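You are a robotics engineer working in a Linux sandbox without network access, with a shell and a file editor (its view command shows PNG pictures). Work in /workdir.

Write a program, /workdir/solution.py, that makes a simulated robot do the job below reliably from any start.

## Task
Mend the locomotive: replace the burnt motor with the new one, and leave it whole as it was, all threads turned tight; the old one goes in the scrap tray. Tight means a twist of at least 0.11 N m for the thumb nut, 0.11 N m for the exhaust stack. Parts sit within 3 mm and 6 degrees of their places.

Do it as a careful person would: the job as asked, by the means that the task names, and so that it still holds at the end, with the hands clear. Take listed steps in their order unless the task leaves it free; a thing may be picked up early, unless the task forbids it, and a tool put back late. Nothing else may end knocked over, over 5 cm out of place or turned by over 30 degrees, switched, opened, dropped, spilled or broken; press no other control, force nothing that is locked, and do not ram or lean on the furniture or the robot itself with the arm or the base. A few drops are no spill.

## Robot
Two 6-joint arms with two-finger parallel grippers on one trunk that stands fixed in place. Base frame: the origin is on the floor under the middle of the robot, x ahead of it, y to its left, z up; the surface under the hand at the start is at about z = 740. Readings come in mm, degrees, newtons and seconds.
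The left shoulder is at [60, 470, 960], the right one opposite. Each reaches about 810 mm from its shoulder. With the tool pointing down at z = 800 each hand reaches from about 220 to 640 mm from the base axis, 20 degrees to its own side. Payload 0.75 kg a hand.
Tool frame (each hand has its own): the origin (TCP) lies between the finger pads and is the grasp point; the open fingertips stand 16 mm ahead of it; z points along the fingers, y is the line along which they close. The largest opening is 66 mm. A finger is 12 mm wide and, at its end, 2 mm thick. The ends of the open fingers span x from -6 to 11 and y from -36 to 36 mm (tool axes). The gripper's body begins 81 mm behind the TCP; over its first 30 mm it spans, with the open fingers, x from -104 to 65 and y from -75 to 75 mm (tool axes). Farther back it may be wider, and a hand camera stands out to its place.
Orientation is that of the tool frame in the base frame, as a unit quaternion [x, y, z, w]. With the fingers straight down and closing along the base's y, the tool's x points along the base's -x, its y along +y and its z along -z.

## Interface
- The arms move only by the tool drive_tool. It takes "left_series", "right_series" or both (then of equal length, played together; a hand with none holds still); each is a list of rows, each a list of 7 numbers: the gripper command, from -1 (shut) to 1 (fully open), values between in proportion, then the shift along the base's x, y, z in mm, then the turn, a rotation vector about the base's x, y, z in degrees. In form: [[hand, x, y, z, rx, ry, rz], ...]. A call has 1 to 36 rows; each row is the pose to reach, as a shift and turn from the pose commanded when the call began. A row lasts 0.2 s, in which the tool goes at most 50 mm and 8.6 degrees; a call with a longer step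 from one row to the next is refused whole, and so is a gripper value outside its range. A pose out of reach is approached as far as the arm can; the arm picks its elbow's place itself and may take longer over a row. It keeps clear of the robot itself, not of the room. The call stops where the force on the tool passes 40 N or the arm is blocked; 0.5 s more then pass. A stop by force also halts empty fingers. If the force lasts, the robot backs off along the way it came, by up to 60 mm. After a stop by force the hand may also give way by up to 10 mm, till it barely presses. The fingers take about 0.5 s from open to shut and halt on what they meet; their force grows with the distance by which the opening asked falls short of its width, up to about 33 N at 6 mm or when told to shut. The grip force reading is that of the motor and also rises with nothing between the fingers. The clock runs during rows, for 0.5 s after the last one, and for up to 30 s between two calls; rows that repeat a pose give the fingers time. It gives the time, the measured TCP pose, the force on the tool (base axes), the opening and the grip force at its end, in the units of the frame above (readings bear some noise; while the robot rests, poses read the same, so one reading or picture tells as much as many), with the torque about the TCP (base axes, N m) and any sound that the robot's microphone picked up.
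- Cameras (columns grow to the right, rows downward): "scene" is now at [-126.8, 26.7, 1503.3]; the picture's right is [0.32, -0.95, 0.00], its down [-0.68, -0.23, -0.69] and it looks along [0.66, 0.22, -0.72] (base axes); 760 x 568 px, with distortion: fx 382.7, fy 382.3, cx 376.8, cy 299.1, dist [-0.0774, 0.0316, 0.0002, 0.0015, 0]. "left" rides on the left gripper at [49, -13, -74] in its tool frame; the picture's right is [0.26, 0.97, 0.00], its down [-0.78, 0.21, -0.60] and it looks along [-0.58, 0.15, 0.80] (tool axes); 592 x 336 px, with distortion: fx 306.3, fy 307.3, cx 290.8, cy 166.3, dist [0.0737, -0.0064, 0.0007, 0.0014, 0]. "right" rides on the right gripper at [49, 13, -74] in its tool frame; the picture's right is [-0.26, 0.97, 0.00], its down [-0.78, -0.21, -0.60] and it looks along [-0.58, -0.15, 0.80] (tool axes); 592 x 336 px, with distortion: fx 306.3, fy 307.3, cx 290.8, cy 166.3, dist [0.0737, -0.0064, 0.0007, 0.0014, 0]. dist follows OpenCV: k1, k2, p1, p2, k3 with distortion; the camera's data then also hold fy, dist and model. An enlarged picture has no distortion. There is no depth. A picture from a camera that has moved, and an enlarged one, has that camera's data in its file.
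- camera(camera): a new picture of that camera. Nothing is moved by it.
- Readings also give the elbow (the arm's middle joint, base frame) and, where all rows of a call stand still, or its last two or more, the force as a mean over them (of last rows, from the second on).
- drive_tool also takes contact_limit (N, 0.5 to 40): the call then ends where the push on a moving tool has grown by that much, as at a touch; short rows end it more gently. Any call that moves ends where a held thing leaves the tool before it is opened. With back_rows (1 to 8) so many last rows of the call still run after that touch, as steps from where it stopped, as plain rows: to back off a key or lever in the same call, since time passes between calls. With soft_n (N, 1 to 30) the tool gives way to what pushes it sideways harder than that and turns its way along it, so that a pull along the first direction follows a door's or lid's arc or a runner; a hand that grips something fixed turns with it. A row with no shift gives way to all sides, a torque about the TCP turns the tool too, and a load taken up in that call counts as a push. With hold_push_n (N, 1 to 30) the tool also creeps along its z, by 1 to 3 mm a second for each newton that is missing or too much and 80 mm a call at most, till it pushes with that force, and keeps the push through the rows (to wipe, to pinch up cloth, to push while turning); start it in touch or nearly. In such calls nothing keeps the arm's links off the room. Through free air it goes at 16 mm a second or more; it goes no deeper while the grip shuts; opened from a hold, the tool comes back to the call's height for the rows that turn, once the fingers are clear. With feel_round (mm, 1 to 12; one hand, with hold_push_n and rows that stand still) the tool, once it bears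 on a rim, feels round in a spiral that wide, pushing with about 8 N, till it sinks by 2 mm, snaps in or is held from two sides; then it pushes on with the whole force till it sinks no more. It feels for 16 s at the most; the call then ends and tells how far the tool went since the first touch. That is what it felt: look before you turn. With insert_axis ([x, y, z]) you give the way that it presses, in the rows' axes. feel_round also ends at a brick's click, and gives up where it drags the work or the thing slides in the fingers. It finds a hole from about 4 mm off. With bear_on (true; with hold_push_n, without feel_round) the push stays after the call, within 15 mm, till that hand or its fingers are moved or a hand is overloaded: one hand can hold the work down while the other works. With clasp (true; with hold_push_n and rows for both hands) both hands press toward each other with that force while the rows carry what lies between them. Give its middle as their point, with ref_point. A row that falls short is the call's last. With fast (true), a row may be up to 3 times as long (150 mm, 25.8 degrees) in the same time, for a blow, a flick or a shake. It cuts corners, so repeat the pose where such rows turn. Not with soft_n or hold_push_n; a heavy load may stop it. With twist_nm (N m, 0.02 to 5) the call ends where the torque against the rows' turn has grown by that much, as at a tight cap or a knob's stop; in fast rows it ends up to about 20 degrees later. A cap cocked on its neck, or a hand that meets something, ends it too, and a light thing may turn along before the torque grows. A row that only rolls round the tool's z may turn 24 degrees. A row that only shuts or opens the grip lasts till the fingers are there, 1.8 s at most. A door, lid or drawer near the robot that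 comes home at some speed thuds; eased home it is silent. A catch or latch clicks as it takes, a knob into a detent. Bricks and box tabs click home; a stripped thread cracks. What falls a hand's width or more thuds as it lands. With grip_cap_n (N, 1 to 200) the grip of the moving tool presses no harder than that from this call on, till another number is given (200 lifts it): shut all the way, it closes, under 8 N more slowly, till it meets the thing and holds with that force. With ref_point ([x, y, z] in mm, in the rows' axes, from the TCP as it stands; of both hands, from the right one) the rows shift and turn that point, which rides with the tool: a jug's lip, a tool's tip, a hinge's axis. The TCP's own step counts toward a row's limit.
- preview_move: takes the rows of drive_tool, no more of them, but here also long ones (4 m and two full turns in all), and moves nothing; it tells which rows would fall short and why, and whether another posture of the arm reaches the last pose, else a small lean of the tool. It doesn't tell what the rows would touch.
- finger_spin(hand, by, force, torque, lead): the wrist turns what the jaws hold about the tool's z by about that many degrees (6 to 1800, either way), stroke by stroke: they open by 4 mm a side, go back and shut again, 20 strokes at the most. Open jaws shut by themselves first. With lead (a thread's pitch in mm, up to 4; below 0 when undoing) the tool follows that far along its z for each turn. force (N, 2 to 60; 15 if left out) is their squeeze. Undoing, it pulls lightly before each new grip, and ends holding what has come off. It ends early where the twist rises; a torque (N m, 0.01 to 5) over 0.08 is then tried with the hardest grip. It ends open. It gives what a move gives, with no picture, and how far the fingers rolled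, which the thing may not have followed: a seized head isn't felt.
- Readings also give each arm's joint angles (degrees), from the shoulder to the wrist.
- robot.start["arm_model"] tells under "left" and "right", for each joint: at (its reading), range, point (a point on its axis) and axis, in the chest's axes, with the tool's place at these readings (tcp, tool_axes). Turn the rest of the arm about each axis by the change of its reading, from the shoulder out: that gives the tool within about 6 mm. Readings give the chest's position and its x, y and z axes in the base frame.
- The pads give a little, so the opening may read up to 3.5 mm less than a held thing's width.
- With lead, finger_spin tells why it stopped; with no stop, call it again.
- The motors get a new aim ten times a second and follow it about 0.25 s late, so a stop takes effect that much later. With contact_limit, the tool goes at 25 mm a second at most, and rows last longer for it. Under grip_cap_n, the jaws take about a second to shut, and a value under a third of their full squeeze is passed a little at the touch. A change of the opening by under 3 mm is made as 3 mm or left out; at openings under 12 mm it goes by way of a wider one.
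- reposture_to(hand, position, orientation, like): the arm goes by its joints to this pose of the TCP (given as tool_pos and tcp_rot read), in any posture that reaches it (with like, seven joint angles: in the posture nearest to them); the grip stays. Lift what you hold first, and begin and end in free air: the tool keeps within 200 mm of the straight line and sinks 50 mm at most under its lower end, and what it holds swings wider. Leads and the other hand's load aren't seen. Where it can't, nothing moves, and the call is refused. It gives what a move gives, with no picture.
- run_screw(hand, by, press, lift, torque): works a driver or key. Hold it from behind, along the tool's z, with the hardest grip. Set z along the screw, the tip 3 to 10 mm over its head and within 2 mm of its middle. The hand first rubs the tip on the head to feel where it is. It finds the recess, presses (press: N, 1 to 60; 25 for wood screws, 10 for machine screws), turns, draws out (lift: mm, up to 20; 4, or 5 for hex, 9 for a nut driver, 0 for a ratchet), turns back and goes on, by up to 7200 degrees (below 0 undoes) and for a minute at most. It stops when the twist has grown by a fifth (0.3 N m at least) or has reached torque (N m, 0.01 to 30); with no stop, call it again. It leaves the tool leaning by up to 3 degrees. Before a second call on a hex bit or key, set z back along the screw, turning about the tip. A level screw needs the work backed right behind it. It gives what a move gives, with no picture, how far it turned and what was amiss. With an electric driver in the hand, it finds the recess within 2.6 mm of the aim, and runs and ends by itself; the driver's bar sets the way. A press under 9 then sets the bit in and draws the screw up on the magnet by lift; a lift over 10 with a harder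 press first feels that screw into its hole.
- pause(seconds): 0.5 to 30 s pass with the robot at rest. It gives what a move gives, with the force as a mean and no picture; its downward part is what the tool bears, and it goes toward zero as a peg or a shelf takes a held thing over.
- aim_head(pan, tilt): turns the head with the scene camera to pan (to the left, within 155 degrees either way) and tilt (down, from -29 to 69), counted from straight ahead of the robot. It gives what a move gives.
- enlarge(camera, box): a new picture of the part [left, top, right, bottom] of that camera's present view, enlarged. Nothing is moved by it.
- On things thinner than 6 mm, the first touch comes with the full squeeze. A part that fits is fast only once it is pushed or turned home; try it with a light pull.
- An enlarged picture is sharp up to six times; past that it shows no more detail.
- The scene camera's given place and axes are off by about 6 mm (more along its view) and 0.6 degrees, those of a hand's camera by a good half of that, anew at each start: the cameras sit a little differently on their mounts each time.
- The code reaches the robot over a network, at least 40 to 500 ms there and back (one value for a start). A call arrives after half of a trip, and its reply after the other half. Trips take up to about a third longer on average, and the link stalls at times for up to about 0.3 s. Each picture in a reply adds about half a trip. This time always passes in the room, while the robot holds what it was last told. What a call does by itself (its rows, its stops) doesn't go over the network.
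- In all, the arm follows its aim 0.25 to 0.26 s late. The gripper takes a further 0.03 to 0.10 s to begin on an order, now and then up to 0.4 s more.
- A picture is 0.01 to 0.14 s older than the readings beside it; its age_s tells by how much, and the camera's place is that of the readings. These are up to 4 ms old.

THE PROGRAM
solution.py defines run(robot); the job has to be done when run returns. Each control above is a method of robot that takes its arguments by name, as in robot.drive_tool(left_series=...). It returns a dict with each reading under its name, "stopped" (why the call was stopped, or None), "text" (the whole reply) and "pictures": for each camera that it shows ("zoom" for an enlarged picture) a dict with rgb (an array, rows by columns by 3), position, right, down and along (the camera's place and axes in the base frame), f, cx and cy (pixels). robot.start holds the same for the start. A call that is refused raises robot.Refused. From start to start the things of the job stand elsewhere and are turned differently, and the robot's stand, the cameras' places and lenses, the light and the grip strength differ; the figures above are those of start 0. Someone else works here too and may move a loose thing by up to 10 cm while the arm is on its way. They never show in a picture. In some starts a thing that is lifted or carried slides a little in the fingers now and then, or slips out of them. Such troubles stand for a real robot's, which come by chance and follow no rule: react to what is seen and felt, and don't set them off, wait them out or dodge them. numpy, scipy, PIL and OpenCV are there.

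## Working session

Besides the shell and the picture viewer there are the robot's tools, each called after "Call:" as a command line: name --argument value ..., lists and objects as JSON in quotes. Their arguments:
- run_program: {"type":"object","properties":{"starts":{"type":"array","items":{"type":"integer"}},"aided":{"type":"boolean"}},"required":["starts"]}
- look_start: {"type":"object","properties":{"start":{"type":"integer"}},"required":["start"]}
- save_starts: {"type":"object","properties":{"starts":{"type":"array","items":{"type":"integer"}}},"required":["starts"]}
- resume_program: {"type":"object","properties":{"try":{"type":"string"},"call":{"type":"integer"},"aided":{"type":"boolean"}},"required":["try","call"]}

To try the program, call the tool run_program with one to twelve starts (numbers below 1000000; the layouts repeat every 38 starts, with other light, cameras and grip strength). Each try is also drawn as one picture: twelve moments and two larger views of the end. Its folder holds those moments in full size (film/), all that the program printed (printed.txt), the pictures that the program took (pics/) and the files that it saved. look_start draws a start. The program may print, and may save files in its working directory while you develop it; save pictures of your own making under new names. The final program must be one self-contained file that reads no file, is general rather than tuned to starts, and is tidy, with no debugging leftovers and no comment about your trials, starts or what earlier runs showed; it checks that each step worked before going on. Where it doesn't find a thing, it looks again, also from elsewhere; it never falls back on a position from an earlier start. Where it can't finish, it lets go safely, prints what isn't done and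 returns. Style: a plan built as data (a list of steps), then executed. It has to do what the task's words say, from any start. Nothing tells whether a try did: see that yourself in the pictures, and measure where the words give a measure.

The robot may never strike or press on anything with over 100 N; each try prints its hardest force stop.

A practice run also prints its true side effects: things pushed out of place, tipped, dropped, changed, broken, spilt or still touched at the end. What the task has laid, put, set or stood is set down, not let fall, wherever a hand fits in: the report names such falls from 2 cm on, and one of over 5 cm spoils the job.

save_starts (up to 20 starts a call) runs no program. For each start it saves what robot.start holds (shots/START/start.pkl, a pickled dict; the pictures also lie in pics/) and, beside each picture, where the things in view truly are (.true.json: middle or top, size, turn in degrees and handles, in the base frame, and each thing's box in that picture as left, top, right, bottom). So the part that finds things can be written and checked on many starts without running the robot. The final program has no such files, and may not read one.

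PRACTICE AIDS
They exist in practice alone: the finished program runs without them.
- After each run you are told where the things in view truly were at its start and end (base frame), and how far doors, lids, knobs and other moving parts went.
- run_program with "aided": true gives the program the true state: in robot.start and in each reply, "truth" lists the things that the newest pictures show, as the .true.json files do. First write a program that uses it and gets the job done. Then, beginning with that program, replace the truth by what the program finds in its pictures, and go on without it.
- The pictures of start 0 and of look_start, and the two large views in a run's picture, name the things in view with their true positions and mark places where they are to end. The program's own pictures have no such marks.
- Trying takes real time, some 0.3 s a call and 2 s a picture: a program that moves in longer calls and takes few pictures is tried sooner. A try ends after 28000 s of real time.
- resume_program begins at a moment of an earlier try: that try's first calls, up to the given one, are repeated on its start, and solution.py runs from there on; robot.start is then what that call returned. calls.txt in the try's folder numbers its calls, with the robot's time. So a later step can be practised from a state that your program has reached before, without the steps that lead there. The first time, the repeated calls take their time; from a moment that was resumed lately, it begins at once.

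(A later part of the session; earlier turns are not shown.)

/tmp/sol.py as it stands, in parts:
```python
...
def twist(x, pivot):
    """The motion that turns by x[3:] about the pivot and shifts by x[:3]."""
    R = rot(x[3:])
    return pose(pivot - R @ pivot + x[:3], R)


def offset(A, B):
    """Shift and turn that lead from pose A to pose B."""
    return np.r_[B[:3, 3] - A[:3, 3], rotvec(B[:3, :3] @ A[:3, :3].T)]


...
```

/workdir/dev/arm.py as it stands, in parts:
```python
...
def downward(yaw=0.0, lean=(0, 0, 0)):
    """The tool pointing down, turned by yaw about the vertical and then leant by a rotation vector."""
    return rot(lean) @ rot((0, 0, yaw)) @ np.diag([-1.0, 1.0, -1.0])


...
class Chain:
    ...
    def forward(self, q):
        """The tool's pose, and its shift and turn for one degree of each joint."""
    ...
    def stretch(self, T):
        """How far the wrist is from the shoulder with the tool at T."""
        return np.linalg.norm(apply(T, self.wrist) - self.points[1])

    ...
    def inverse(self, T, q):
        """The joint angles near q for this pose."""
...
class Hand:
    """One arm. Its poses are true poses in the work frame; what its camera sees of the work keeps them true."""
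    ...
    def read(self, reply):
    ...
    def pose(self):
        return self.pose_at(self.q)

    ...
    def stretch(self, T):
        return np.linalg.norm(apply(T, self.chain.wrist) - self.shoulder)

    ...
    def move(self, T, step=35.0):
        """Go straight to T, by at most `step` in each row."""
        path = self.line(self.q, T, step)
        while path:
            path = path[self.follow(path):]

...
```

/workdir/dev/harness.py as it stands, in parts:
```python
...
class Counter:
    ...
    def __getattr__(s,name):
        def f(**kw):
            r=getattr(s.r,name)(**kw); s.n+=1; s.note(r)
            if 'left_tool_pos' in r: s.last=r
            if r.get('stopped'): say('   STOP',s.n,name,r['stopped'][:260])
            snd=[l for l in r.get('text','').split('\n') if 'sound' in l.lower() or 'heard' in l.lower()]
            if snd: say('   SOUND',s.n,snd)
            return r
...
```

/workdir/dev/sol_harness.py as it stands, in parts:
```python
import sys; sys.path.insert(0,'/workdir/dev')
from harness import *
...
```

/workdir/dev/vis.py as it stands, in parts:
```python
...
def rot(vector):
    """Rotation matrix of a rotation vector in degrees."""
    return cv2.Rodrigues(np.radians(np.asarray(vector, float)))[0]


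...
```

```bash
cd /workdir; tail -qn1 runs/040*/out.txt; cat runs/040_start1/out.txt
```

```text
real 137.5123941898346
real 131.26432418823242
real 123.0588767528534
real 121.6217577457428
real 118.88978004455566
real 124.85697889328003
wrist [  -0.17   -0.04 -199.75] 605.9574678443344
stretch 548.053632578484 546.9875797204396 [48.07 29.99 62.19  0.18 88.29 -0.12]
[ 4. -4.  0.] r 7.6 z -0.0 q [31.81 59.11 89.49] s [ 0.7  -0.31] | r 8.0 z 0.1 q [31.86 59.01 89.5 ] s [ 0.62 -0.31] | r 8.1 z 0.1 q [31.89 58.95 89.52] s [ 0.59 -0.43]
[-4.  4. -0.] r -3.4 z -9.1 q [31.93 60.66 88.67] s [-1.08  0.27] | r -3.6 z -9.1 q [31.89 60.73 88.63] s [-0.73  0.36] | r -3.6 z -9.1 q [31.88 60.75 88.64] s [-0.76  0.37]
[ 4. -4.  0.] r 3.8 z 9.0 q [31.94 58.89 89.52] s [ 0.59 -0.46] | r 4.0 z 9.1 q [31.95 58.86 89.51] s [ 0.6  -0.38] | r 4.1 z 9.2 q [31.97 58.81 89.55] s [ 0.68 -0.35]
[  0   0 -22] r 1.4 z -18.3 q [32.05 62.16 85.61] s [0.55 0.46] | r 1.2 z -18.8 q [32.08 62.21 85.6 ] s [0.66 0.5 ] | r 0.8 z -19.0 q [32.06 62.29 85.61] s [0.6  0.49]
[ 0  0 -6] r 0.4 z -4.9 q [32.11 63.13 84.56] s [0.73 0.44] | r 0.2 z -5.6 q [32.14 63.22 84.52] s [0.42 0.32] | r 0.2 z -5.9 q [32.17 63.23 84.51] s [0.75 0.51]
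[ 0  0 22] r -2.3 z 14.2 q [32.13 60.6  88.05] s [ 0.24 -0.43] | r -2.4 z 14.6 q [32.11 60.56 88.11] s [ 0.04 -0.45] | r -2.3 z 14.9 q [32.09 60.53 88.12] s [ 0.25 -0.38]
[-4.  4. -0.] r -2.6 z -5.4 q [31.99 61.75 87.53] s [-1.07  0.22] | r -2.8 z -5.2 q [31.94 61.79 87.52] s [-1.05  0.32] | r -2.8 z -5.1 q [31.91 61.82 87.51] s [-0.74  0.33]
  roll [ 47.38  29.5   60.44   2.18  90.19 -74.1 ] pad [-0.09 -0.82 -0.1 ] slack [ 0.09 -0.62 -0.17 -0.05 -0.13  0.31]
  roll [47.38 29.69 60.29  1.61 89.5  -1.37] pad [-0.46 -1.99 -0.91] slack [ 0.33  0.78 -0.52 -0.12 -0.23  0.31]
  roll [47.38 29.68 60.31  0.28 90.65 73.2 ] pad [-0.66  0.37 -0.95] slack [ 0.32  0.8  -0.52 -0.12  0.13  0.31]
  roll [ 47.37  29.68  60.29   0.4   91.8  146.63] pad [-0.11  1.18 -0.85] slack [ 0.32  0.8  -0.52  0.12  0.13  0.31]
  roll [47.32 29.68 60.33  0.08 90.99 73.89] pad [-0.55  0.92 -0.2 ] slack [ 0.33  0.79 -0.52 -0.11 -0.13 -0.31]
  roll [47.33 29.69 60.    1.29 90.09 -0.43] pad [ 0.01 -1.33  1.46] slack [ 0.33  0.75 -0.37  0.12 -0.21 -0.31]
  roll [ 47.33  29.7   60.82   1.71  90.71 -73.95] pad [-0.55  1.8  -2.9 ] slack [ 0.33  0.72  0.22  0.12  0.13 -0.31]
  roll [  47.31   29.73   59.87    1.61   92.06 -147.89] pad [ 0.36 -0.63  1.74] slack [ 0.33  0.67 -0.49 -0.16  0.13 -0.31]
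  roll [ 47.29  29.76  59.71   0.6   92.35 145.83] pad [-0.34  0.5   0.66] slack [ 0.33  0.66 -0.42  0.12  0.13  0.31]
  roll [  47.29   29.95   59.36    1.64   92.62 -147.41] pad [ 0.31 -0.35  0.13] slack [ 0.32  0.56 -0.41 -0.12  0.13 -0.31]
  roll [ 47.27  30.06  59.19   0.57  92.29 145.64] pad [ 1.41 -1.09 -0.11] slack [ 0.33  0.51 -0.33  0.12  0.13  0.31]
  roll [  47.26   30.04   59.79    1.77   92.11 -147.21] pad [-1.33  0.69 -2.89] slack [ 0.32  0.52 -0.44 -0.16  0.13 -0.31]
stretch 584.9144113075329 584.8081081073401 [47.58 41.6  41.58 -0.2  96.97 -0.72]
[ 4. -4.  0.] r 5.5 z -0.4 q [43.69 37.83 98.6 ] s [ 0.95 -0.08] | r 5.7 z -0.2 q [43.76 37.67 98.68] s [ 0.58 -0.25] | r 5.8 z -0.1 q [43.76 37.65 98.67] s [ 0.5  -0.22]
[-4.  4. -0.] r -3.8 z -11.7 q [43.23 40.9  97.03] s [-0.82  0.24] | r -3.9 z -11.6 q [43.2  40.93 97.02] s [-0.98  0.14] | r -3.9 z -11.4 q [43.16 40.98 97.  ] s [-1.06  0.07]
[ 4. -4.  0.] r 3.3 z 11.9 q [43.56 37.92 98.62] s [ 0.64 -0.22] | r 3.4 z 12.0 q [43.59 37.85 98.65] s [ 0.71 -0.15] | r 3.6 z 11.8 q [43.68 37.72 98.7 ] s [ 0.87 -0.12]
[  0   0 -22] r 1.7 z -29.6 q [43.97 42.88 93.83] s [-0.46  0.3 ] | r 0.9 z -30.6 q [43.93 43.14 93.79] s [-0.41  0.28] | r 0.9 z -30.6 q [43.92 43.15 93.8 ] s [-0.39  0.31]
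[ 0  0 -6] r -0.3 z -8.3 q [43.95 44.7  92.41] s [-1.09  0.08] | r -0.4 z -8.3 q [43.89 44.8  92.35] s [-0.89  0.22] | r -0.5 z -8.2 q [43.86 44.83 92.34] s [-0.79  0.21]
[ 0  0 22] r -1.0 z 26.4 q [43.64 40.18 96.85] s [ 0.29 -0.25] | r -1.0 z 26.9 q [43.65 40.07 96.94] s [ 0.07 -0.36] | r -0.6 z 27.2 q [43.68 39.95 96.94] s [ 0.29 -0.25]
[-4.  4. -0.] r -3.9 z -6.2 q [42.82 42.73 95.62] s [-0.86  0.24] | r -4.3 z -6.3 q [42.66 43.04 95.47] s [-1.11  0.13] | r -4.4 z -6.2 q [42.63 43.07 95.45] s [-0.78  0.24]
  roll [ 47.67  43.26  37.17   2.51 100.79 -74.02] pad [-2.22 -2.06 -8.39] slack [ 0.32 -0.75  0.43 -0.05 -0.13  0.31]
  roll [ 47.7   43.08  35.03   0.69 101.    -0.71] pad [ 1.6  -1.77  4.18] slack [ 0.32 -0.72 -0.2  -0.12 -0.22  0.31]
  roll [ 47.66  43.19  36.97   0.19 101.68  73.09] pad [-2.8   1.32 -6.72] slack [ 0.32  0.84 -0.04 -0.12  0.13  0.31]
  roll [ 47.67  43.42  34.56  -0.12 103.7  146.69] pad [0.97 0.59 3.34] slack [ 0.33  0.77 -0.5   0.16  0.13  0.31]
  roll [ 47.65  43.58  35.26  -0.52 101.77  73.83] pad [ 1.19 -0.88 -5.04] slack [ 0.33  0.66 -0.47 -0.07 -0.13 -0.31]
  roll [ 47.64  42.56  34.08   0.44 102.41   0.02] pad [-0.37  0.94 10.53] slack [ 0.33 -0.83 -0.2   0.12 -0.23 -0.31]
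  roll [ 47.62  43.84  36.35   0.81 101.69 -74.11] pad [  1.15   2.44 -13.03] slack [ 0.33  0.83 -0.04  0.12  0.19 -0.31]
  roll [  47.64   43.28   32.58    1.52  104.69 -146.61] pad [-0.44 -2.06 11.41] slack [ 0.33 -0.74 -0.51 -0.16  0.13 -0.31]
  roll [ 47.72  41.55  34.05  -0.13 103.87 146.94] pad [-0.28  2.28  8.8 ] slack [ 0.29  0.06 -0.53  0.16  0.13  0.31]
  roll [  47.83   41.27   34.61    1.79  103.44 -146.39] pad [-3.02 -2.77 -0.15] slack [ 0.23  0.19 -0.54 -0.16  0.13 -0.31]
  roll [ 47.61  40.58  36.01   0.17 102.25 146.33] pad [ 3.21  2.45 -0.72] slack [ 0.28  0.52 -0.55  0.16  0.13  0.31]
  roll [  47.6    40.72   35.67    1.35  102.49 -146.51] pad [-0.09 -0.26  0.46] slack [ 0.28  0.44 -0.54 -0.12  0.13 -0.31]
stretch 594.1930575565733 592.1466992983852 [47.77 44.93 35.73 -0.11 98.36 -0.81]
[ 4. -4.  0.] r 4.2 z -2.5 q [ 47.45  31.5  100.46] s [ 0.72 -0.06] | r 4.3 z -2.4 q [ 47.44  31.5  100.43] s [ 0.78 -0.02] | r 4.4 z -2.4 q [ 47.47  31.44 100.46] s [ 0.58 -0.14]
[-4.  4. -0.] r -3.9 z -12.7 q [46.57 35.62 98.32] s [-0.84  0.14] | r -4.1 z -12.5 q [46.45 35.8  98.23] s [-1.13 -0.02] | r -4.2 z -12.4 q [46.43 35.81 98.24] s [-1.08  0.  ]
[ 4. -4.  0.] r 4.4 z 12.0 q [ 47.69  31.11 100.63] s [ 0.85 -0.  ] | r 4.6 z 12.0 q [ 47.74  31.   100.67] s [ 0.82 -0.01] | r 4.7 z 12.0 q [ 47.77  30.96 100.67] s [0.8  0.02]
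[  0   0 -22] r 0.5 z -34.5 q [47.82 37.54 95.25] s [-1.23 -0.03] | r 0.4 z -34.6 q [47.67 37.84 95.03] s [-1.14  0.01] | r 0.3 z -34.5 q [47.65 37.85 95.05] s [-1.07  0.05]
[ 0  0 -6] r 0.0 z -5.7 q [47.47 39.28 93.78] s [-0.88  0.17] | r -0.1 z -5.6 q [47.42 39.36 93.74] s [-0.87  0.15] | r -0.1 z -5.5 q [47.39 39.4  93.71] s [-0.99  0.06]
[ 0  0 22] r -1.2 z 31.0 q [47.02 34.11 98.56] s [ 0.44 -0.17] | r -1.0 z 31.8 q [47.02 33.96 98.64] s [0.87 0.02] | r -1.0 z 31.8 q [47.05 33.91 98.66] s [ 0.2  -0.25]
[-4.  4. -0.] r -3.8 z -9.4 q [46.19 37.35 96.95] s [-0.84  0.19] | r -4.0 z -9.4 q [46.15 37.42 96.94] s [-0.79  0.15] | r -4.0 z -9.3 q [46.14 37.42 96.94] s [-0.89  0.15]
  roll [ 47.95  47.61  28.51   0.71 105.39 -73.51] pad [1.04 1.32 6.85] slack [ 0.26  0.83  0.05  0.09 -0.19  0.31]
  roll [ 47.94  48.13  29.15   0.02 104.61  -0.18] pad [-0.27  1.66 -1.21] slack [ 0.24  0.62  0.49 -0.12 -0.22  0.31]
  roll [ 48.12  47.44  29.32  -1.24 105.35  72.82] pad [-1.37  1.86  4.44] slack [ 0.13 -0.71  0.46 -0.12  0.13  0.31]
  roll [ 48.18  48.81  28.38  -0.58 106.44 146.87] pad [-0.74 -1.08 -3.92] slack [-0.32  0.84  0.46  0.12  0.13  0.31]
  roll [ 47.81  50.46  25.31  -0.13 107.24  73.51] pad [ 1.04 -0.31 -0.36] slack [-0.14 -0.01  0.53 -0.08 -0.19 -0.31]
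  roll [ 48.19  49.57  27.73   0.   104.97   0.38] pad [ 0.3  -0.71 -4.07] slack [ 0.31 -0.84  0.5   0.12 -0.22 -0.31]
  roll [ 48.21  49.09  28.04   1.31 105.87 -73.43] pad [-1.85 -0.48 -0.92] slack [ 0.27 -0.82  0.46  0.12  0.13 -0.31]
  roll [  48.2    48.87   27.02    0.98  107.54 -146.89] pad [-1.84 -0.78  6.3 ] slack [ 0.22 -0.84  0.45 -0.12  0.13 -0.31]
  roll [ 48.17  48.86  27.45  -0.   107.36 145.86] pad [-0.4   0.3  -2.08] slack [ 0.24 -0.82  0.22  0.12  0.13  0.31]
  roll [  48.12   48.72   26.52    1.    107.86 -147.02] pad [0.83 0.15 5.99] slack [ 0.26 -0.76  0.23 -0.12  0.13 -0.31]
  roll [ 48.04  48.05  27.33  -0.7  107.34 146.32] pad [2.01 2.21 2.33] slack [ 0.3  -0.41 -0.16  0.16  0.13  0.31]
  roll [  48.12   46.68   29.94    1.    105.45 -146.88] pad [-2.08 -2.14 -0.08] slack [ 0.25  0.22 -0.35 -0.16  0.19 -0.31]
real 137.5123941898346
```

```bash
cd /workdir
cat > solution.py <<'E'
import sys,time; sys.path.insert(0,'/workdir/dev')
from arm import *
import pickle
np.set_printoptions(precision=2,suppress=True,linewidth=200)
def run(robot):
    out=open('out.txt','w'); log=[]
    def say(*a): print(*a,file=out,flush=True)
    H=[Hand(robot,n) for n in ('left','right')]
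    for h in H: h.move(pose((330,500*h.side,1060),downward()))
    h=H[0]; mode=int(round(robot.start['left_tool_pos'][0]*10))%1000
    say(mode)
    rad=np.array([380,-420,0.]); rad/=np.linalg.norm(rad); tan=np.cross((0,0,1),rad)
    C=[None]
    def note(tag):
        r=robot.pause(seconds=1.0); h.read(r)
        T,J=h.chain.forward(h.q); lever=J[:3]+np.radians(np.cross(J[3:].T,T[:3,:3]@h.chain.wrist)).T
        s=np.r_[-.48*(np.degrees(lever[:,:3]).T@r['left_contact_force']/1000),-np.array([1.2,1.2,3.2])*(J[3:,3:].T@r['left_moment'])]
        qc=h.chain.inverse(C[0],h.q)
        say(tag,'q',h.q,'ik-q',qc-h.q,'force',s,'diff',qc-h.q-s)
        log.append(dict(tag=tag,C=C[0],r={k:v for k,v in r.items() if k.startswith('left') or k=='text'}))
    def go(poses,**o):
        r=robot.drive_tool(left_series=[[1,*offset(C[0],T).tolist()] for T in poses],**o); C[0]=poses[-1]
    for R in (440,545):
        T=pose(np.array([60,470,960])+rad*R,downward(-48)); h.move(T)
        r=robot.reposture_to(hand='left',position=T[:3,3].tolist(),orientation=Rotation.from_matrix(T[:3,:3]).as_quat().tolist()); C[0]=T
        say(r['text'][:300].replace('\n',' / ')); say('stretch',h.stretch(T)); note('start')
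        for k in range(12): go([twist(np.r_[0,0,0,tan*.12],C[0][:3,3])@C[0]]); note('turn')
        for k in range(12): go([twist(np.r_[0,0,-.7,tan*-.12],C[0][:3,3])@C[0]]); note('both')
        for k in range(8): go([twist(np.r_[rad*(2 if k<4 else -2),0,0,0],C[0][:3,3])@C[0]]); note('rad ')
        for a in (48,48,48,-96,-96,-96,288,-288,144):
            n=abs(a)//24; go([C[0]@pose(rotation=rot((0,0,a*(i+1)/n))) for i in range(n)],fast=True); note('roll')
    pickle.dump(log,open('log.pkl','wb'))
E
```

```text
(no output)
```

Call:
run_program --starts '[1,3]' --aided true

```text
start 1: the program ran to its end; ended at 269 s after 172 calls; force stops 0; side effects: none; picture: runs/041_start1/film.png
truly, at the start (base frame, mm): new motor middle [445.0, 337.0, 774.0], turned 40.0 degrees; engine bonnet middle [435.0, 27.0, 825.0], turned -90.0 degrees; locomotive cab middle [435.0, 123.0, 846.0], turned -90.0 degrees; exhaust stack middle [435.0, -31.0, 872.0], turned -90.0 degrees; scrap tray top [485.0, -235.0, 756.0], turned 90.0 degrees; locomotive chassis middle [435.0, 55.0, 814.0], turned -90.0 degrees; locomotive project board middle [400.0, 55.0, 760.0], turned -90.0 degrees; scrap tray middle [485.0, -235.0, 763.0], turned -90.0 degrees; locomotive leaflet middle [700.0, 65.0, 873.0], turned -86.0 degrees
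truly, at the end (base frame, mm): new motor middle [445.0, 337.0, 774.0], turned 40.0 degrees; engine bonnet middle [435.0, 27.0, 825.0], turned -90.0 degrees; locomotive cab middle [435.0, 123.0, 846.0], turned -90.0 degrees; exhaust stack middle [435.0, -31.0, 872.0], turned -90.0 degrees; scrap tray top [485.0, -235.0, 756.0], turned 90.0 degrees; locomotive chassis middle [435.0, 55.0, 814.0], turned -90.0 degrees; locomotive project board middle [400.0, 55.0, 760.0], turned -90.0 degrees; locomotive leaflet middle [700.0, 65.0, 873.0], turned -86.0 degrees; scrap tray middle [485.0, -235.0, 763.0], turned -90.0 degrees; green t-shirt middle [601.0, -547.0, 776.0], its own corners (two of the hem, then the upper outer ends) [[681.0, -550.0, 743.0], [606.0, -569.0, 741.0], [583.0, -447.0, 741.0], [661.0, -618.0, 743.0]], the middle of its top edge [508.0, -493.0, 742.0], 17% lying open

start 3: the program ran to its end; ended at 249 s after 172 calls; force stops 0; side effects: none; picture: runs/041_start3/film.png
truly, at the start (base frame, mm): new motor middle [556.0, 172.0, 774.0], turned 137.0 degrees; engine bonnet middle [485.0, -73.0, 825.0], turned -90.0 degrees; locomotive cab middle [485.0, 23.0, 846.0], turned -90.0 degrees; exhaust stack middle [485.0, -131.0, 872.0], turned -90.0 degrees; scrap tray top [535.0, -335.0, 756.0], turned 90.0 degrees; locomotive chassis middle [485.0, -45.0, 814.0], turned -90.0 degrees; scrap tray middle [535.0, -335.0, 763.0], turned -90.0 degrees; locomotive project board middle [450.0, -45.0, 760.0], turned -90.0 degrees
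truly, at the end (base frame, mm): new motor middle [556.0, 172.0, 774.0], turned 137.0 degrees; engine bonnet middle [485.0, -73.0, 825.0], turned -90.0 degrees; locomotive cab middle [485.0, 23.0, 846.0], turned -90.0 degrees; exhaust stack middle [485.0, -131.0, 872.0], turned -90.0 degrees; scrap tray top [535.0, -335.0, 756.0], turned 90.0 degrees; locomotive chassis middle [485.0, -45.0, 814.0], turned -90.0 degrees; locomotive project board middle [450.0, -45.0, 760.0], turned -90.0 degrees; locomotive leaflet middle [743.0, -21.0, 873.0], turned -96.0 degrees; scrap tray middle [535.0, -335.0, 763.0], turned -90.0 degrees
```

```bash
cd /workdir && cut -c1-260 runs/041_start1/out.txt | sed 's/  */ /g'
```

```text
256
time: 10.6 / left_tool_pos: [352.7, 143.5, 954.8] / left_tcp_rot: [0.409, 0.912, 0.001, -0.007] / left_contact_force: [-3.0, 2.4, 1.1] / left_moment: [-0.06, -0.05, 0.05] / left_finger_gap: 66.0 / left_grasp_force: 0.1 / left_joint angles: [48.0, 18.1, 0.0, 85
stretch 483.2821958044213
start q [48.03 18.11 85.8 0.22 76.9 -0.39] ik-q [-0.15 -0.45 -0.38 -0.22 0.07 0.22] force [-0. 0.51 0.05 -0.02 0. -0.19] diff [-0.15 -0.96 -0.43 -0.21 0.07 0.41]
turn q [48. 18.14 85.81 0.21 76.91 -0.4 ] ik-q [-0.13 -0.41 -0.51 -0.21 0.22 0.23] force [ 0.02 0.35 0. -0.02 0.07 -0.29] diff [-0.15 -0.75 -0.51 -0.19 0.15 0.51]
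turn q [48.01 18.19 85.79 0.19 76.94 -0.39] ik-q [-0.14 -0.37 -0.61 -0.19 0.35 0.22] force [-0.11 0.28 -0.08 -0.02 0.12 -0.09] diff [-0.04 -0.64 -0.52 -0.17 0.23 0.31]
turn q [47.95 18.43 85.77 -0.01 77.45 -0.22] ik-q [-0.08 -0.53 -0.71 0.01 0. 0.05] force [ 0.03 0.47 -0.07 0.09 -0.11 -0.2 ] diff [-0.12 -1. -0.64 -0.08 0.11 0.25]
turn q [47.95 18.45 85.75 -0.01 77.47 -0.22] ik-q [-0.08 -0.48 -0.81 0.01 0.14 0.05] force [-0.16 0.47 0.06 0.07 -0.08 -0.2 ] diff [ 0.08 -0.95 -0.87 -0.06 0.22 0.25]
turn q [47.95 18.47 85.72 -0.01 77.46 -0.22] ik-q [-0.08 -0.41 -0.9 0.01 0.31 0.05] force [ 0.04 0.2 -0.06 -0. -0.14 -0.13] diff [-0.12 -0.62 -0.85 0.01 0.44 0.18]
turn q [47.9 18.68 85.39 0.1 78.14 -0.21] ik-q [-0.03 -0.55 -0.69 -0.1 -0.21 0.04] force [-0.01 0.39 -0.52 0.01 0.09 -0. ] diff [-0.02 -0.94 -0.16 -0.11 -0.3 0.04]
turn q [47.9 18.7 85.32 0.07 78.12 -0.21] ik-q [-0.03 -0.48 -0.74 -0.08 -0.03 0.03] force [-0.12 0.33 -0.43 0.01 0.08 -0.07] diff [ 0.09 -0.82 -0.31 -0.09 -0.12 0.1 ]
turn q [47.9 18.74 85.23 0.07 78.17 -0.21] ik-q [-0.03 -0.44 -0.77 -0.08 0.08 0.03] force [-0.07 0.34 -0.28 0.03 0.07 0.03] diff [ 0.04 -0.78 -0.49 -0.11 0. 0. ]
turn q [47.89 18.77 85.2 0.07 78.15 -0.21] ik-q [-0.02 -0.39 -0.86 -0.07 0.26 0.04] force [-0.06 0.51 -0.04 0.03 -0.02 -0.04] diff [ 0.04 -0.9 -0.82 -0.1 0.28 0.07]
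turn q [47.86 19.02 84.98 0.09 78.62 -0.33] ik-q [ 0.02 -0.57 -0.76 -0.1 -0.05 0.16] force [ 0.01 0.51 -0.39 0. 0.1 -0.03] diff [ 0.01 -1.08 -0.37 -0.1 -0.15 0.19]
turn q [47.85 19.07 84.86 0.09 78.68 -0.34] ik-q [ 0.03 -0.54 -0.76 -0.09 0.04 0.16] force [-0.06 0.45 -0.41 0.02 0.1 -0.07] diff [ 0.09 -0.98 -0.35 -0.11 -0.06 0.23]
turn q [47.88 19.1 84.83 0.08 78.67 -0.32] ik-q [-0.01 -0.48 -0.85 -0.08 0.22 0.15] force [-0.17 0.4 -0.31 0.03 0.06 0.06] diff [ 0.16 -0.88 -0.54 -0.12 0.16 0.09]
both q [47.87 19.13 84.75 0.08 78.71 -0.33] ik-q [ 0. -0.57 -0.56 -0.08 -0.1 0.15] force [-0.03 0.35 -0.28 0.04 0.07 -0. ] diff [ 0.03 -0.91 -0.27 -0.11 -0.17 0.16]
both q [47.87 19.16 84.72 0.08 78.69 -0.32] ik-q [-0. -0.64 -0.31 -0.08 -0.37 0.15] force [-0.06 0.34 -0.17 0.04 -0.03 -0.04] diff [ 0.06 -0.98 -0.14 -0.12 -0.34 0.19]
both q [47.85 19.19 84.7 0.1 78.16 -0.29] ik-q [ 0.03 -0.73 -0.09 -0.1 -0.12 0.11] force [-0.11 0.34 0.49 0.09 -0.1 -0.01] diff [ 0.13 -1.07 -0.58 -0.19 -0.02 0.12]
both q [47.86 19.24 84.85 0.11 77.88 -0.34] ik-q [ 0.01 -0.82 -0.03 -0.11 -0.11 0.16] force [-0.07 0.45 0.47 0.04 -0.1 -0.1 ] diff [ 0.09 -1.27 -0.5 -0.15 -0.02 0.26]
both q [47.84 19.23 84.96 0.12 77.82 -0.29] ik-q [ 0.03 -0.86 0.07 -0.12 -0.34 0.12] force [-0.12 0.11 0.2 0.04 -0.12 -0. ] diff [ 0.15 -0.97 -0.13 -0.16 -0.22 0.12]
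both q [47.83 19.24 85.07 0.11 77.65 -0.3 ] ik-q [ 0.04 -0.91 0.17 -0.11 -0.44 0.12] force [-0.04 0.29 0.35 0.09 -0.14 -0.01] diff [ 0.09 -1.21 -0.18 -0.21 -0.3 0.13]
both q [47.85 19.26 85.72 0.13 76.8 -0.29] ik-q [ 0.02 -0.99 -0.27 -0.13 0.12 0.12] force [ 0.16 -0.17 0.28 0.03 -0.11 -0.04] diff [-0.14 -0.81 -0.54 -0.16 0.23 0.15]
both q [47.85 19.24 85.85 0.1 76.74 -0.29] ik-q [ 0.02 -1.01 -0.19 -0.1 -0.1 0.11] force [-0.22 -0.05 0.34 0.04 -0.07 -0.1 ] diff [ 0.24 -0.96 -0.54 -0.14 -0.03 0.21]
both q [47.83 19.22 85.92 0.09 76.7 -0.29] ik-q [ 0.04 -1.04 -0.05 -0.09 -0.34 0.12] force [-0.24 0.03 0.31 0.09 -0.12 -0.11] diff [ 0.28 -1.07 -0.36 -0.19 -0.22 0.23]
both q [47.83 19.21 85.97 0.09 76.66 -0.29] ik-q [ 0.04 -1.08 0.1 -0.09 -0.58 0.12] force [-0.25 0. 0.3 0.01 -0.12 -0.16] diff [ 0.29 -1.08 -0.2 -0.11 -0.46 0.28]
both q [47.82 19.23 86.58 0. 75.59 -0.29] ik-q [ 0.05 -1.13 -0.3 -0. 0.2 0.11] force [-0.02 -0.25 0.35 -0.07 -0.06 0. ] diff [ 0.07 -0.88 -0.65 0.07 0.27 0.11]
both q [47.83 19.21 86.62 0. 75.61 -0.29] ik-q [ 0.05 -1.16 -0.14 -0. -0.09 0.11] force [ 0.07 -0.1 0.44 -0.04 -0.09 -0.06] diff [-0.02 -1.06 -0.59 0.03 0. 0.17]
rad q [47.86 19.22 86.63 -0.06 75.5 -0.26] ik-q [ 0.01 -0.79 -0.72 0.06 0.21 0.09] force [ 0.09 0.17 -0.08 -0.06 -0.01 0.1 ] diff [-0.07 -0.96 -0.64 0.11 0.23 -0.01]
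rad q [47.87 19.25 86.28 -0.09 75.7 -0.31] ik-q [ 0. -0.45 -0.94 0.09 0.21 0.13] force [ 0.26 0.4 -0.36 -0.03 0.18 0.16] diff [-0.26 -0.84 -0.58 0.12 0.02 -0.03]
rad q [47.88 19.57 85.81 -0.11 75.89 -0.3 ] ik-q [-0.01 -0.39 -1.05 0.11 0.22 0.12] force [-0. 0.31 -0.51 -0.08 0.11 0.04] diff [-0.01 -0.7 -0.54 0.19 0.1 0.09]
rad q [47.9 19.86 85.24 -0.1 76.19 -0.29] ik-q [-0.03 -0.3 -1.06 0.1 0.12 0.12] force [ 0.12 0.52 -0.45 -0. 0.1 0.1 ] diff [-0.15 -0.83 -0.61 0.1 0.02 0.02]
rad q [47.9 19.88 85.21 -0.12 76.18 -0.24] ik-q [-0.03 -0.7 -0.45 0.12 -0.07 0.06] force [-0.08 0.09 0.03 -0.1 -0.04 0.1 ] diff [ 0.05 -0.79 -0.48 0.22 -0.04 -0.04]
rad q [47.91 19.89 85.58 -0.1 75.94 -0.18] ik-q [-0.04 -1.09 -0.24 0.1 -0.03 0.01] force [-0.03 -0.26 0.37 -0.03 -0.14 0. ] diff [-0.01 -0.83 -0.61 0.13 0.11 0. ]
rad q [47.91 19.87 86.03 -0.11 75.84 -0.18] ik-q [-0.04 -1.45 -0.11 0.11 -0.13 0.01] force [ 0.05 -0.56 0.38 -0.05 -0.07 -0.06] diff [-0.09 -0.88 -0.49 0.16 -0.05 0.07]
rad q [47.9 19.78 86.66 -0.12 75.45 -0.19] ik-q [-0.02 -1.73 -0.18 0.12 0.06 0.01] force [-0.14 -0.84 0.36 -0.05 -0.12 0. ] diff [ 0.12 -0.89 -0.54 0.16 0.19 0.01]
roll q [ 47.9 19.62 86.85 -0.08 75.49 -47.62] ik-q [-0.01 -1.59 -0.35 0.04 0. -0.53] force [-0.05 -0.65 0.05 0.01 0.15 -0.26] diff [ 0.04 -0.94 -0.4 0.03 -0.15 -0.27]
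roll q [ 47.89 19.56 86.87 -0.01 75.57 -95.84] ik-q [-0.01 -1.55 -0.33 -0.04 -0.12 -0.31] force [-0.06 -0.7 -0.22 0.12 0.1 -0.21] diff [ 0.05 -0.85 -0.11 -0.16 -0.23 -0.1 ]
roll q [ 47.89 19.52 86.86 -0.04 75.47 -143.93] ik-q [-0.02 -1.53 -0.31 0.01 -0.06 -0.23] force [-0.04 -0.47 -0.11 0. 0.02 -0.23] diff [ 0.02 -1.06 -0.19 0. -0.08 -0.01]
roll q [ 47.89 19.52 86.81 0.1 75.62 -48.56] ik-q [-0. -1.49 -0.3 -0.14 -0.13 0.4 ] force [ 0.17 -0.47 -0.16 0. 0.03 0.1 ] diff [-0.17 -1.02 -0.14 -0.14 -0.15 0.3 ]
roll q [47.88 19.49 86.8 0.12 75.57 47.64] ik-q [-0.02 -1.44 -0.31 -0.09 -0.07 0.16] force [ 0.05 -0.57 0.05 0.05 0.03 0.32] diff [-0.07 -0.87 -0.37 -0.14 -0.1 -0.16]
roll q [ 47.88 19.43 86.8 0.09 75.52 143.4 ] ik-q [-0.03 -1.42 -0.26 -0.07 -0.11 0.4 ] force [ 0.01 -0.5 0.07 0.09 0.01 0.19] diff [-0.05 -0.92 -0.33 -0.15 -0.12 0.21]
roll q [ 47.85 19.37 86.86 0.06 75.5 -143.69] ik-q [ 0.02 -1.37 -0.31 -0.1 -0.1 -0.47] force [-0.08 -0.34 -0.13 -0.05 0.12 -0.25] diff [ 0.1 -1.03 -0.18 -0.04 -0.22 -0.22]
roll q [ 47.85 19.32 86.89 0.19 75.31 143.32] ik-q [ 0. -1.31 -0.35 -0.16 0.1 0.48] force [ 0.16 -0.72 0.05 -0.06 -0.09 0.2 ] diff [-0.16 -0.59 -0.4 -0.11 0.19 0.28]
roll q [47.86 19.27 86.91 0.02 75.56 0.13] ik-q [ 0.01 -1.22 -0.43 -0.02 -0.04 -0.31] force [-0.04 -0.48 -0.16 -0.04 0.09 -0.32] diff [ 0.05 -0.75 -0.27 0.02 -0.14 0.01]
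time: 141.0 / left_tool_pos: [424.7, 67.4, 953.2] / left_tcp_rot: [0.407, 0.913, 0.003, -0.007] / left_contact_force: [-1.8, 1.9, 2.2] / left_moment: [0.12, 0.05, -0.03] / left_finger_gap: 66.0 / left_grasp_force: 0.0 / left_joint angles: [47.8, 42.6, 0.0, 45.
stretch 580.51025164079
start q [47.83 42.58 45.09 0.01 93.36 -0.28] ik-q [ 0.04 -0.45 -0.55 -0.01 0.01 0.11] force [ 0.12 0.63 0.26 -0. -0.1 -0.06] diff [-0.08 -1.08 -0.81 -0.01 0.11 0.17]
turn q [47.85 42.65 45.1 -0.01 93.33 -0.28] ik-q [ 0.02 -0.37 -0.82 0.01 0.28 0.1 ] force [ 0.07 0.67 0.23 0.05 -0.09 0.09] diff [-0.05 -1.04 -1.05 -0.03 0.37 0.01]
turn q [47.81 42.87 45.05 0.06 93.85 -0.29] ik-q [ 0.06 -0.45 -1.03 -0.07 -0.01 0.12] force [ 0.1 0.41 -0.39 0.02 0.12 -0.13] diff [-0.04 -0.86 -0.64 -0.09 -0.13 0.25]
turn q [47.82 42.88 45.01 0.07 93.83 -0.34] ik-q [ 0.05 -0.32 -1.25 -0.07 0.25 0.16] force [-0.22 0.5 -0.24 0.01 0.1 -0.06] diff [ 0.28 -0.82 -1.01 -0.08 0.15 0.23]
turn q [47.81 42.94 44.91 0.07 93.86 -0.34] ik-q [ 0.06 -0.23 -1.42 -0.07 0.46 0.17] force [ 0.03 0.54 -0.19 0.02 0.11 -0.1 ] diff [ 0.03 -0.77 -1.23 -0.09 0.35 0.26]
turn q [47.81 42.97 44.83 0.1 93.85 -0.34] ik-q [ 0.06 -0.11 -1.61 -0.1 0.71 0.17] force [-0.01 0.49 -0.14 -0.01 0.09 -0.16] diff [ 0.06 -0.6 -1.47 -0.09 0.63 0.32]
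turn q [47.81 43.81 43.37 0.09 95.22 -0.39] ik-q [ 0.06 -0.8 -0.42 -0.1 -0.42 0.22] force [-0.06 0.58 -0.26 0.04 0.08 -0.04] diff [ 0.12 -1.38 -0.15 -0.13 -0.5 0.25]
turn q [47.81 43.84 43.29 0.13 95.23 -0.34] ik-q [ 0.06 -0.69 -0.61 -0.13 -0.18 0.17] force [-0.12 0.24 -0.38 -0.01 0.1 0.03] diff [ 0.18 -0.92 -0.23 -0.12 -0.28 0.13]
turn q [47.81 43.88 43.23 0.13 95.25 -0.34] ik-q [ 0.06 -0.57 -0.81 -0.13 0.04 0.17] force [-0.03 0.49 -0.18 0.02 0.12 0.03] diff [ 0.09 -1.06 -0.63 -0.15 -0.08 0.14]
turn q [47.8 43.91 43.18 0.13 95.25 -0.34] ik-q [ 0.07 -0.45 -1.05 -0.13 0.29 0.17] force [ 0.04 0.39 -0.15 0.01 0.09 0.1 ] diff [ 0.03 -0.85 -0.89 -0.14 0.2 0.07]
turn q [47.8 43.95 43.11 0.13 95.27 -0.34] ik-q [ 0.07 -0.34 -1.26 -0.13 0.51 0.17] force [-0.22 0.17 -0.19 0.06 0.07 -0.01] diff [ 0.29 -0.51 -1.06 -0.19 0.44 0.17]
turn q [47.81 44.26 42.54 -0.11 95.85 -0.3 ] ik-q [ 0.06 -0.5 -0.96 0.11 0.18 0.12] force [-0.12 0.67 -0.21 -0.09 0.15 0.11] diff [ 0.18 -1.18 -0.76 0.2 0.03 0.02]
turn q [47.82 44.32 42.44 -0.11 95.88 -0.3 ] ik-q [ 0.05 -0.4 -1.14 0.11 0.4 0.12] force [-0.11 0.46 -0.22 -0.08 0.11 0.11] diff [ 0.16 -0.86 -0.92 0.19 0.29 0.01]
both q [47.82 44.35 42.42 -0.11 95.85 -0.3 ] ik-q [ 0.05 -0.61 -0.67 0.11 0.02 0.12] force [ 0.16 0.55 0.04 -0.08 -0.07 0.11] diff [-0.11 -1.16 -0.71 0.19 0.1 0.01]
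both q [47.84 44.41 42.37 -0.07 95.67 -0.28] ik-q [ 0.03 -0.84 -0.17 0.07 -0.19 0.11] force [ 0.1 0.22 0.25 -0.06 -0.07 0.07] diff [-0.06 -1.05 -0.42 0.13 -0.13 0.04]
both q [47.85 44.44 42.39 -0.09 95.62 -0.28] ik-q [ 0.02 -1.04 0.24 0.09 -0.54 0.1 ] force [ 0.03 0.27 0.07 -0.04 -0.08 0.04] diff [-0.01 -1.31 0.17 0.13 -0.45 0.07]
both q [47.86 44.5 43.23 -0.12 94.85 -0.27] ik-q [ 0.01 -1.27 -0.15 0.11 -0.15 0.1 ] force [ 0.08 -0.13 0.23 0.06 -0.11 0.09] diff [-0.07 -1.14 -0.39 0.05 -0.04 0.01]
both q [47.87 44.46 43.33 -0.11 94.78 -0.27] ik-q [ 0. -1.39 0.18 0.11 -0.47 0.09] force [ 0.12 0.22 0.09 0.08 -0.04 -0.01] diff [-0.12 -1.6 0.09 0.03 -0.43 0.1 ]
both q [47.87 44.48 43.36 -0.11 94.56 -0.27] ik-q [ 0. -1.57 0.57 0.11 -0.63 0.09] force [ 0.07 -0.02 0.2 0.05 -0.11 -0.01] diff [-0.07 -1.54 0.36 0.05 -0.52 0.1 ]
both q [47.87 44.48 43.46 -0.11 94.46 -0.27] ik-q [ 0. -1.72 0.88 0.11 -0.92 0.09] force [-0.17 0.1 0.35 0.01 -0.09 -0.1 ] diff [ 0.17 -1.82 0.53 0.09 -0.83 0.19]
both q [47.85 44.51 45.26 -0.12 92.86 -0.28] ik-q [ 0.02 -1.9 -0.5 0.12 0.31 0.1 ] force [ 0.04 -0.74 0.12 0.02 0.12 -0. ] diff [-0.02 -1.17 -0.63 0.09 0.19 0.1 ]
both q [47.87 44.44 45.3 -0.11 92.91 -0.27] ik-q [ 0. -1.99 -0.13 0.11 -0.13 0.09] force [-0.04 -0.81 -0.12 0.07 0.16 -0.07] diff [ 0.04 -1.18 -0.01 0.04 -0.29 0.16]
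both q [47.87 44.4 45.32 -0.11 92.91 -0.26] ik-q [-0. -2.1 0.25 0.11 -0.5 0.09] force [-0.09 -0.66 0.11 0.12 -0.08 -0.01] diff [ 0.08 -1.43 0.14 -0.01 -0.42 0.1 ]
both q [47.87 44.37 45.43 -0.11 92.77 -0.26] ik-q [-0. -2.21 0.55 0.11 -0.73 0.09] force [ 0.11 -0.76 0.2 0.04 -0.13 0.06] diff [-0.11 -1.45 0.35 0.07 -0.6 0.03]
both q [47.86 44.3 45.5 -0.06 92.72 -0.27] ik-q [ 0.01 -2.29 0.86 0.06 -1.06 0.09] force [-0.08 -0.46 -0.07 0. -0.08 -0.1 ] diff [ 0.09 -1.83 0.94 0.05 -0.98 0.19]
rad q [47.85 44.28 45.12 -0.01 92.92 -0.28] ik-q [ 0.02 -1.61 0.05 0.01 -0.71 0.1 ] force [-0.09 -0.1 -0.24 0.05 -0.09 -0.1 ] diff [ 0.11 -1.5 0.29 -0.04 -0.63 0.2 ]
rad q [47.88 44.29 44.21 -0.02 93.21 -0.31] ik-q [-0.01 -0.93 -0.29 0.02 -0.44 0.14] force [-0.01 0.64 -0.07 0.09 -0.06 0.09] diff [ 0.01 -1.57 -0.23 -0.07 -0.37 0.05]
rad q [47.88 44.56 43.69 0.02 93.3 -0.26] ik-q [-0.01 -0.5 -1.06 -0.02 0.06 0.08] force [-0.21 0.65 -0.27 0.06 0.12 0.06] diff [ 0.2 -1.15 -0.79 -0.08 -0.07 0.02]
rad q [47.85 45.47 42.16 0.01 94.03 -0.27] ik-q [ 0.02 -0.68 -0.88 -0.01 -0.05 0.1 ] force [-0.1 0.72 -0.2 0.06 0.17 0.03] diff [ 0.12 -1.4 -0.68 -0.07 -0.22 0.07]
rad q [47.87 45.48 42.52 0.01 93.75 -0.26] ik-q [-0. -1.42 0.11 -0.01 -0.39 0.09] force [ 0.14 -0. 0.26 0.06 -0.11 -0.01] diff [-0.14 -1.42 -0.15 -0.07 -0.29 0.09]
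rad q [47.84 45.48 43.72 -0.01 93.12 -0.28] ik-q [ 0.03 -2.13 0.2 0.01 -0.35 0.1 ] force [-0.11 -0.64 0.22 0.04 -0.11 -0.07] diff [ 0.13 -1.48 -0.02 -0.03 -0.24 0.17]
rad q [47.85 45.09 45.08 0.01 92.49 -0.27] ik-q [ 0.02 -2.41 0.09 -0.01 -0.28 0.1 ] force [-0. -1. 0.14 0.05 -0.07 -0.04] diff [ 0.02 -1.41 -0.05 -0.06 -0.21 0.14]
rad q [47.87 44.26 46.55 0. 91.87 -0.32] ik-q [-0. -2.24 -0.18 -0.01 -0.21 0.14] force [ 0.13 -1.02 0.15 0.06 -0.06 -0.13] diff [-0.13 -1.23 -0.33 -0.06 -0.14 0.27]
roll q [ 47.87 44.09 46.75 -0.01 91.64 -47.75] ik-q [ 0.01 -2.1 -0.34 -0.02 -0.01 -0.42] force [-0.16 -1.17 -0.29 0.05 0.08 -0.29] diff [ 0.18 -0.93 -0.05 -0.08 -0.09 -0.13]
roll q [ 47.86 43.86 46.82 -0.05 91.94 -95.81] ik-q [ 0.02 -1.91 -0.34 0. -0.38 -0.36] force [-0.16 -0.4 -0.38 -0.01 0.06 -0.22] diff [ 0.18 -1.51 0.04 0.01 -0.44 -0.13]
roll q [ 47.86 43.8 46.91 -0.04 91.48 -144.12] ik-q [ 0.01 -1.88 -0.38 0.01 0.03 -0.06] force [-0.11 -0.72 0.23 0.04 -0.03 -0.29] diff [ 0.11 -1.15 -0.61 -0.03 0.05 0.23]
roll q [ 47.87 43.73 46.9 -0.08 91.73 -48.5 ] ik-q [ 0.01 -1.74 -0.49 0.04 -0.1 0.33] force [ 0.2 -0.67 -0.27 -0.1 0.11 0.3 ] diff [-0.19 -1.07 -0.21 0.14 -0.2 0.03]
roll q [47.85 43.72 46.79 0.12 91.85 47.27] ik-q [ 0.01 -1.7 -0.42 -0.09 -0.21 0.54] force [ 0.23 -0.55 -0.07 0.06 -0.09 0.28] diff [-0.22 -1.16 -0.35 -0.15 -0.12 0.26]
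roll q [ 47.82 43.64 47.16 0.14 91.7 143.42] ik-q [ 0.04 -1.69 -0.67 -0.11 -0.17 0.38] force [-0.03 -0.57 -0.54 0.04 0.15 0.32] diff [ 0.06 -1.12 -0.13 -0.16 -0.32 0.07]
roll q [ 47.84 43.64 46.75 0.02 91.41 -144.01] ik-q [ 0.03 -1.71 -0.22 -0.05 0.1 -0.16] force [-0.04 -0.51 0.23 0.04 -0.1 -0.26] diff [ 0.07 -1.19 -0.45 -0.09 0.2 0.09]
roll q [ 47.85 43.53 47.04 0.11 91.47 143.4 ] ik-q [ 0.01 -1.59 -0.55 -0.09 0.05 0.41] force [-0.02 -0.36 0.08 0.02 -0.08 0.29] diff [ 0.02 -1.23 -0.63 -0.11 0.13 0.13]
roll q [47.87 43.52 46.83 -0.01 91.9 0.11] ik-q [ 0. -1.5 -0.46 0.01 -0.23 -0.29] force [-0.04 -0.2 -0.26 -0.05 0.12 -0.22] diff [ 0.05 -1.3 -0.2 0.05 -0.35 -0.07]
```

```bash
cd /workdir && grep -h STOP runs/03*/out.txt | cut -c1-330 | sed 's/STOP [0-9]*//' | sort | uniq -c | sort -rn | head -12; grep -h "feel_round" runs/03*/out.txt | cut -c1-500 | head -5;  grep -E "roll|start" runs/041_start3/out.txt | cut -c1-260 | sed 's/  */ /g'
```

```text
      2     drive_tool stopped in row 6 (left hand): it sank and bears again, or is held from two sides; the commanded pose is now the measured one
      2     drive_tool stopped in row 3 (right hand): the torque grew by the amount asked; the commanded pose is now the measured one
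      2     drive_tool stopped in row 3 (left hand): the torque grew by the amount asked; the commanded pose is now the measured one
      2     drive_tool stopped in row 16 (left hand): the torque grew by the amount asked; the commanded pose is now the measured one
      1     drive_tool stopped in row 9 (right hand): the held thing left the tool; the commanded pose is now the measured one
      1     drive_tool stopped in row 8 (right hand): the torque grew by the amount asked; the commanded pose is now the measured one
      1     drive_tool stopped in row 5 (left hand): the arm was blocked (hand on something outside); the commanded pose is now the measured one
      1     drive_tool stopped in row 4 (right hand): the arm was blocked (hand on something outside); the commanded pose is now the measured one
      1     drive_tool stopped in row 15 (left hand): the torque grew by the amount asked; the commanded pose is now the measured one
      1     drive_tool stopped in row 14 (right hand): the torque grew by the amount asked; the commanded pose is now the measured one
      1     drive_tool stopped in row 12 (left hand): the torque grew by the amount asked; the commanded pose is now the measured one
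      1     drive_tool stopped in row 1 (right hand): the held thing left the tool; the commanded pose is now the measured one
   464 press (6, 1.2) {'feel_round': 3} foot [ -0.2 -48.  840.2] F [3.7, -4.4, 2.9] | the left tool went since the first touch: [-0.5, -2.0, -6.9] / stopped in row 6 (left hand): it sank and bears again, or is held from two sides; the commanded pose is now the measured one
   543 press (6, 1.2) {'feel_round': 3} foot [ -1.4  17.5 838.4] F [-0.9, 1.3, 0.0] | the left tool went since the first touch: [-2.1, 0.8, -6.5] / stopped in row 6 (left hand): it sank and bears again, or is held from two sides; the commanded pose is now the measured one
   621 press (6, 1.2) {'feel_round': 3} foot [  0.2 -30.8 800.7] F [-2.5, 1.0, 5.4] | the left tool went since the first touch: [-0.6, 0.7, -0.4]
start q [47.65 17.88 85.94 0.03 76.62 -0.4 ] ik-q [ 0.21 -0.18 -0.55 -0.03 0.34 0.22] force [ 0.21 0.48 0.32 -0.07 -0.05 0.16] diff [ 0. -0.66 -0.88 0.05 0.39 0.06]
roll q [ 47.84 19.57 86.99 -0.23 75.42 -47.81] ik-q [ 0.03 -1.47 -0.55 0.2 0.08 -0.36] force [-0.01 -0.84 0.09 -0.12 -0.13 -0.25] diff [ 0.04 -0.63 -0.64 0.31 0.21 -0.11]
roll q [ 47.85 19.54 86.95 -0.11 75.57 -95.65] ik-q [ 0.03 -1.45 -0.5 0.06 -0.11 -0.51] force [ 0.02 -0.53 -0.13 0. -0.05 -0.26] diff [ 0.01 -0.92 -0.37 0.06 -0.06 -0.25]
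roll q [ 47.83 19.52 86.92 -0.11 75.39 -143.89] ik-q [ 0.05 -1.44 -0.46 0.08 0.03 -0.26] force [ 0.24 -0.6 -0.1 -0.06 0.1 -0.32] diff [-0.2 -0.84 -0.36 0.14 -0.07 0.06]
roll q [ 47.83 19.47 86.88 -0.04 75.53 -48.47] ik-q [ 0.04 -1.37 -0.44 0.01 -0.03 0.3 ] force [ 0.02 -0.25 -0.07 0.06 0.06 0.16] diff [ 0.02 -1.12 -0.37 -0.05 -0.09 0.14]
roll q [47.86 19.41 86.91 0.06 75.65 47.59] ik-q [-0. -1.34 -0.43 -0.02 -0.16 0.22] force [ 0.03 -0.45 -0.19 0.08 0.07 0.25] diff [-0.03 -0.89 -0.24 -0.1 -0.23 -0.03]
roll q [ 47.85 19.38 86.93 0.07 75.3 143.48] ik-q [ 0.02 -1.32 -0.44 -0.04 0.11 0.34] force [-0.15 -0.33 0.25 0.05 -0.1 0.22] diff [ 0.17 -0.99 -0.69 -0.1 0.21 0.12]
roll q [ 47.87 19.35 86.94 0.01 75.35 -143.68] ik-q [ 0.02 -1.27 -0.47 -0.03 0.07 -0.48] force [-0.03 -0.33 0.32 -0.01 -0.12 -0.22] diff [ 0.05 -0.94 -0.79 -0.02 0.19 -0.25]
roll q [ 47.86 19.28 86.97 0.16 75.46 143.38] ik-q [ 0.02 -1.22 -0.48 -0.13 -0.05 0.44] force [ 0.02 -0.33 0.22 0.05 -0.1 0.35] diff [-0. -0.89 -0.7 -0.18 0.05 0.09]
roll q [47.82 19.26 86.94 0.11 75.43 0.02] ik-q [ 0.05 -1.17 -0.48 -0.1 0.07 -0.21] force [ 0.02 -0.27 0.03 -0.03 0.05 -0.29] diff [ 0.02 -0.9 -0.51 -0.08 0.02 0.08]
start q [47.83 42.48 45.57 -0.27 93.09 -0.29] ik-q [ 0.03 -0.28 -1.14 0.27 0.33 0.1 ] force [ 0.2 0.72 0.04 -0.01 -0.04 0.03] diff [-0.17 -1. -1.18 0.28 0.37 0.07]
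roll q [ 47.85 44.18 46.55 -0.06 91.89 -47.92] ik-q [ 0.01 -2.09 -0.31 0.03 -0.18 -0.26] force [ 0.08 -0.82 -0.42 -0.05 0.11 -0.22] diff [-0.07 -1.26 0.1 0.08 -0.3 -0.04]
roll q [ 47.84 44.1 46.57 -0.17 91.78 -95.93] ik-q [ 0.04 -2.02 -0.32 0.12 -0.11 -0.24] force [ 0.17 -1.09 0.01 0.09 -0.12 -0.26] diff [-0.13 -0.93 -0.33 0.04 0. 0.02]
roll q [ 47.84 44.03 46.55 -0.07 91.83 -143.96] ik-q [ 0.04 -1.96 -0.27 0.05 -0.21 -0.21] force [-0.07 -0.84 -0.3 -0.03 0.1 -0.19] diff [ 0.11 -1.13 0.03 0.08 -0.32 -0.02]
roll q [ 47.84 44.01 46.71 -0.12 91.85 -48.38] ik-q [ 0.03 -1.91 -0.48 0.09 -0.15 0.2 ] force [ 0. -0.75 -0.46 -0.02 0.13 0.32] diff [ 0.02 -1.17 -0.01 0.1 -0.28 -0.12]
roll q [47.86 43.88 46.63 -0.11 91.73 47.59] ik-q [-0. -1.82 -0.33 0.14 -0.06 0.22] force [ 0.11 -0.62 -0.01 -0.07 -0.06 0.14] diff [-0.12 -1.2 -0.33 0.21 0. 0.08]
roll q [ 47.85 43.84 46.58 0.05 91.68 143.49] ik-q [ 0.02 -1.8 -0.25 -0.02 -0.08 0.34] force [-0.08 -0.66 0.1 0.14 -0.12 0.24] diff [ 0.1 -1.14 -0.34 -0.16 0.03 0.09]
roll q [ 47.86 43.81 46.89 -0.01 91.81 -143.79] ik-q [ 0.02 -1.74 -0.6 -0.02 -0.2 -0.38] force [-0.04 -0.42 -0.38 -0.03 0.12 -0.19] diff [ 0.06 -1.32 -0.22 0.01 -0.32 -0.19]
roll q [ 47.87 43.69 46.51 0.07 92.03 143.19] ik-q [ 0. -1.65 -0.17 -0.05 -0.44 0.64] force [ 0.07 -0.05 -0.36 0.07 0.11 0.22] diff [-0.07 -1.6 0.19 -0.11 -0.55 0.42]
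roll q [47.82 43.67 47.03 0.03 91.52 0.09] ik-q [ 0.04 -1.58 -0.77 -0.03 0.19 -0.28] force [ 0.03 -0.68 0.06 0.05 -0.07 -0.29] diff [ 0.02 -0.91 -0.83 -0.08 0.26 0.02]
```

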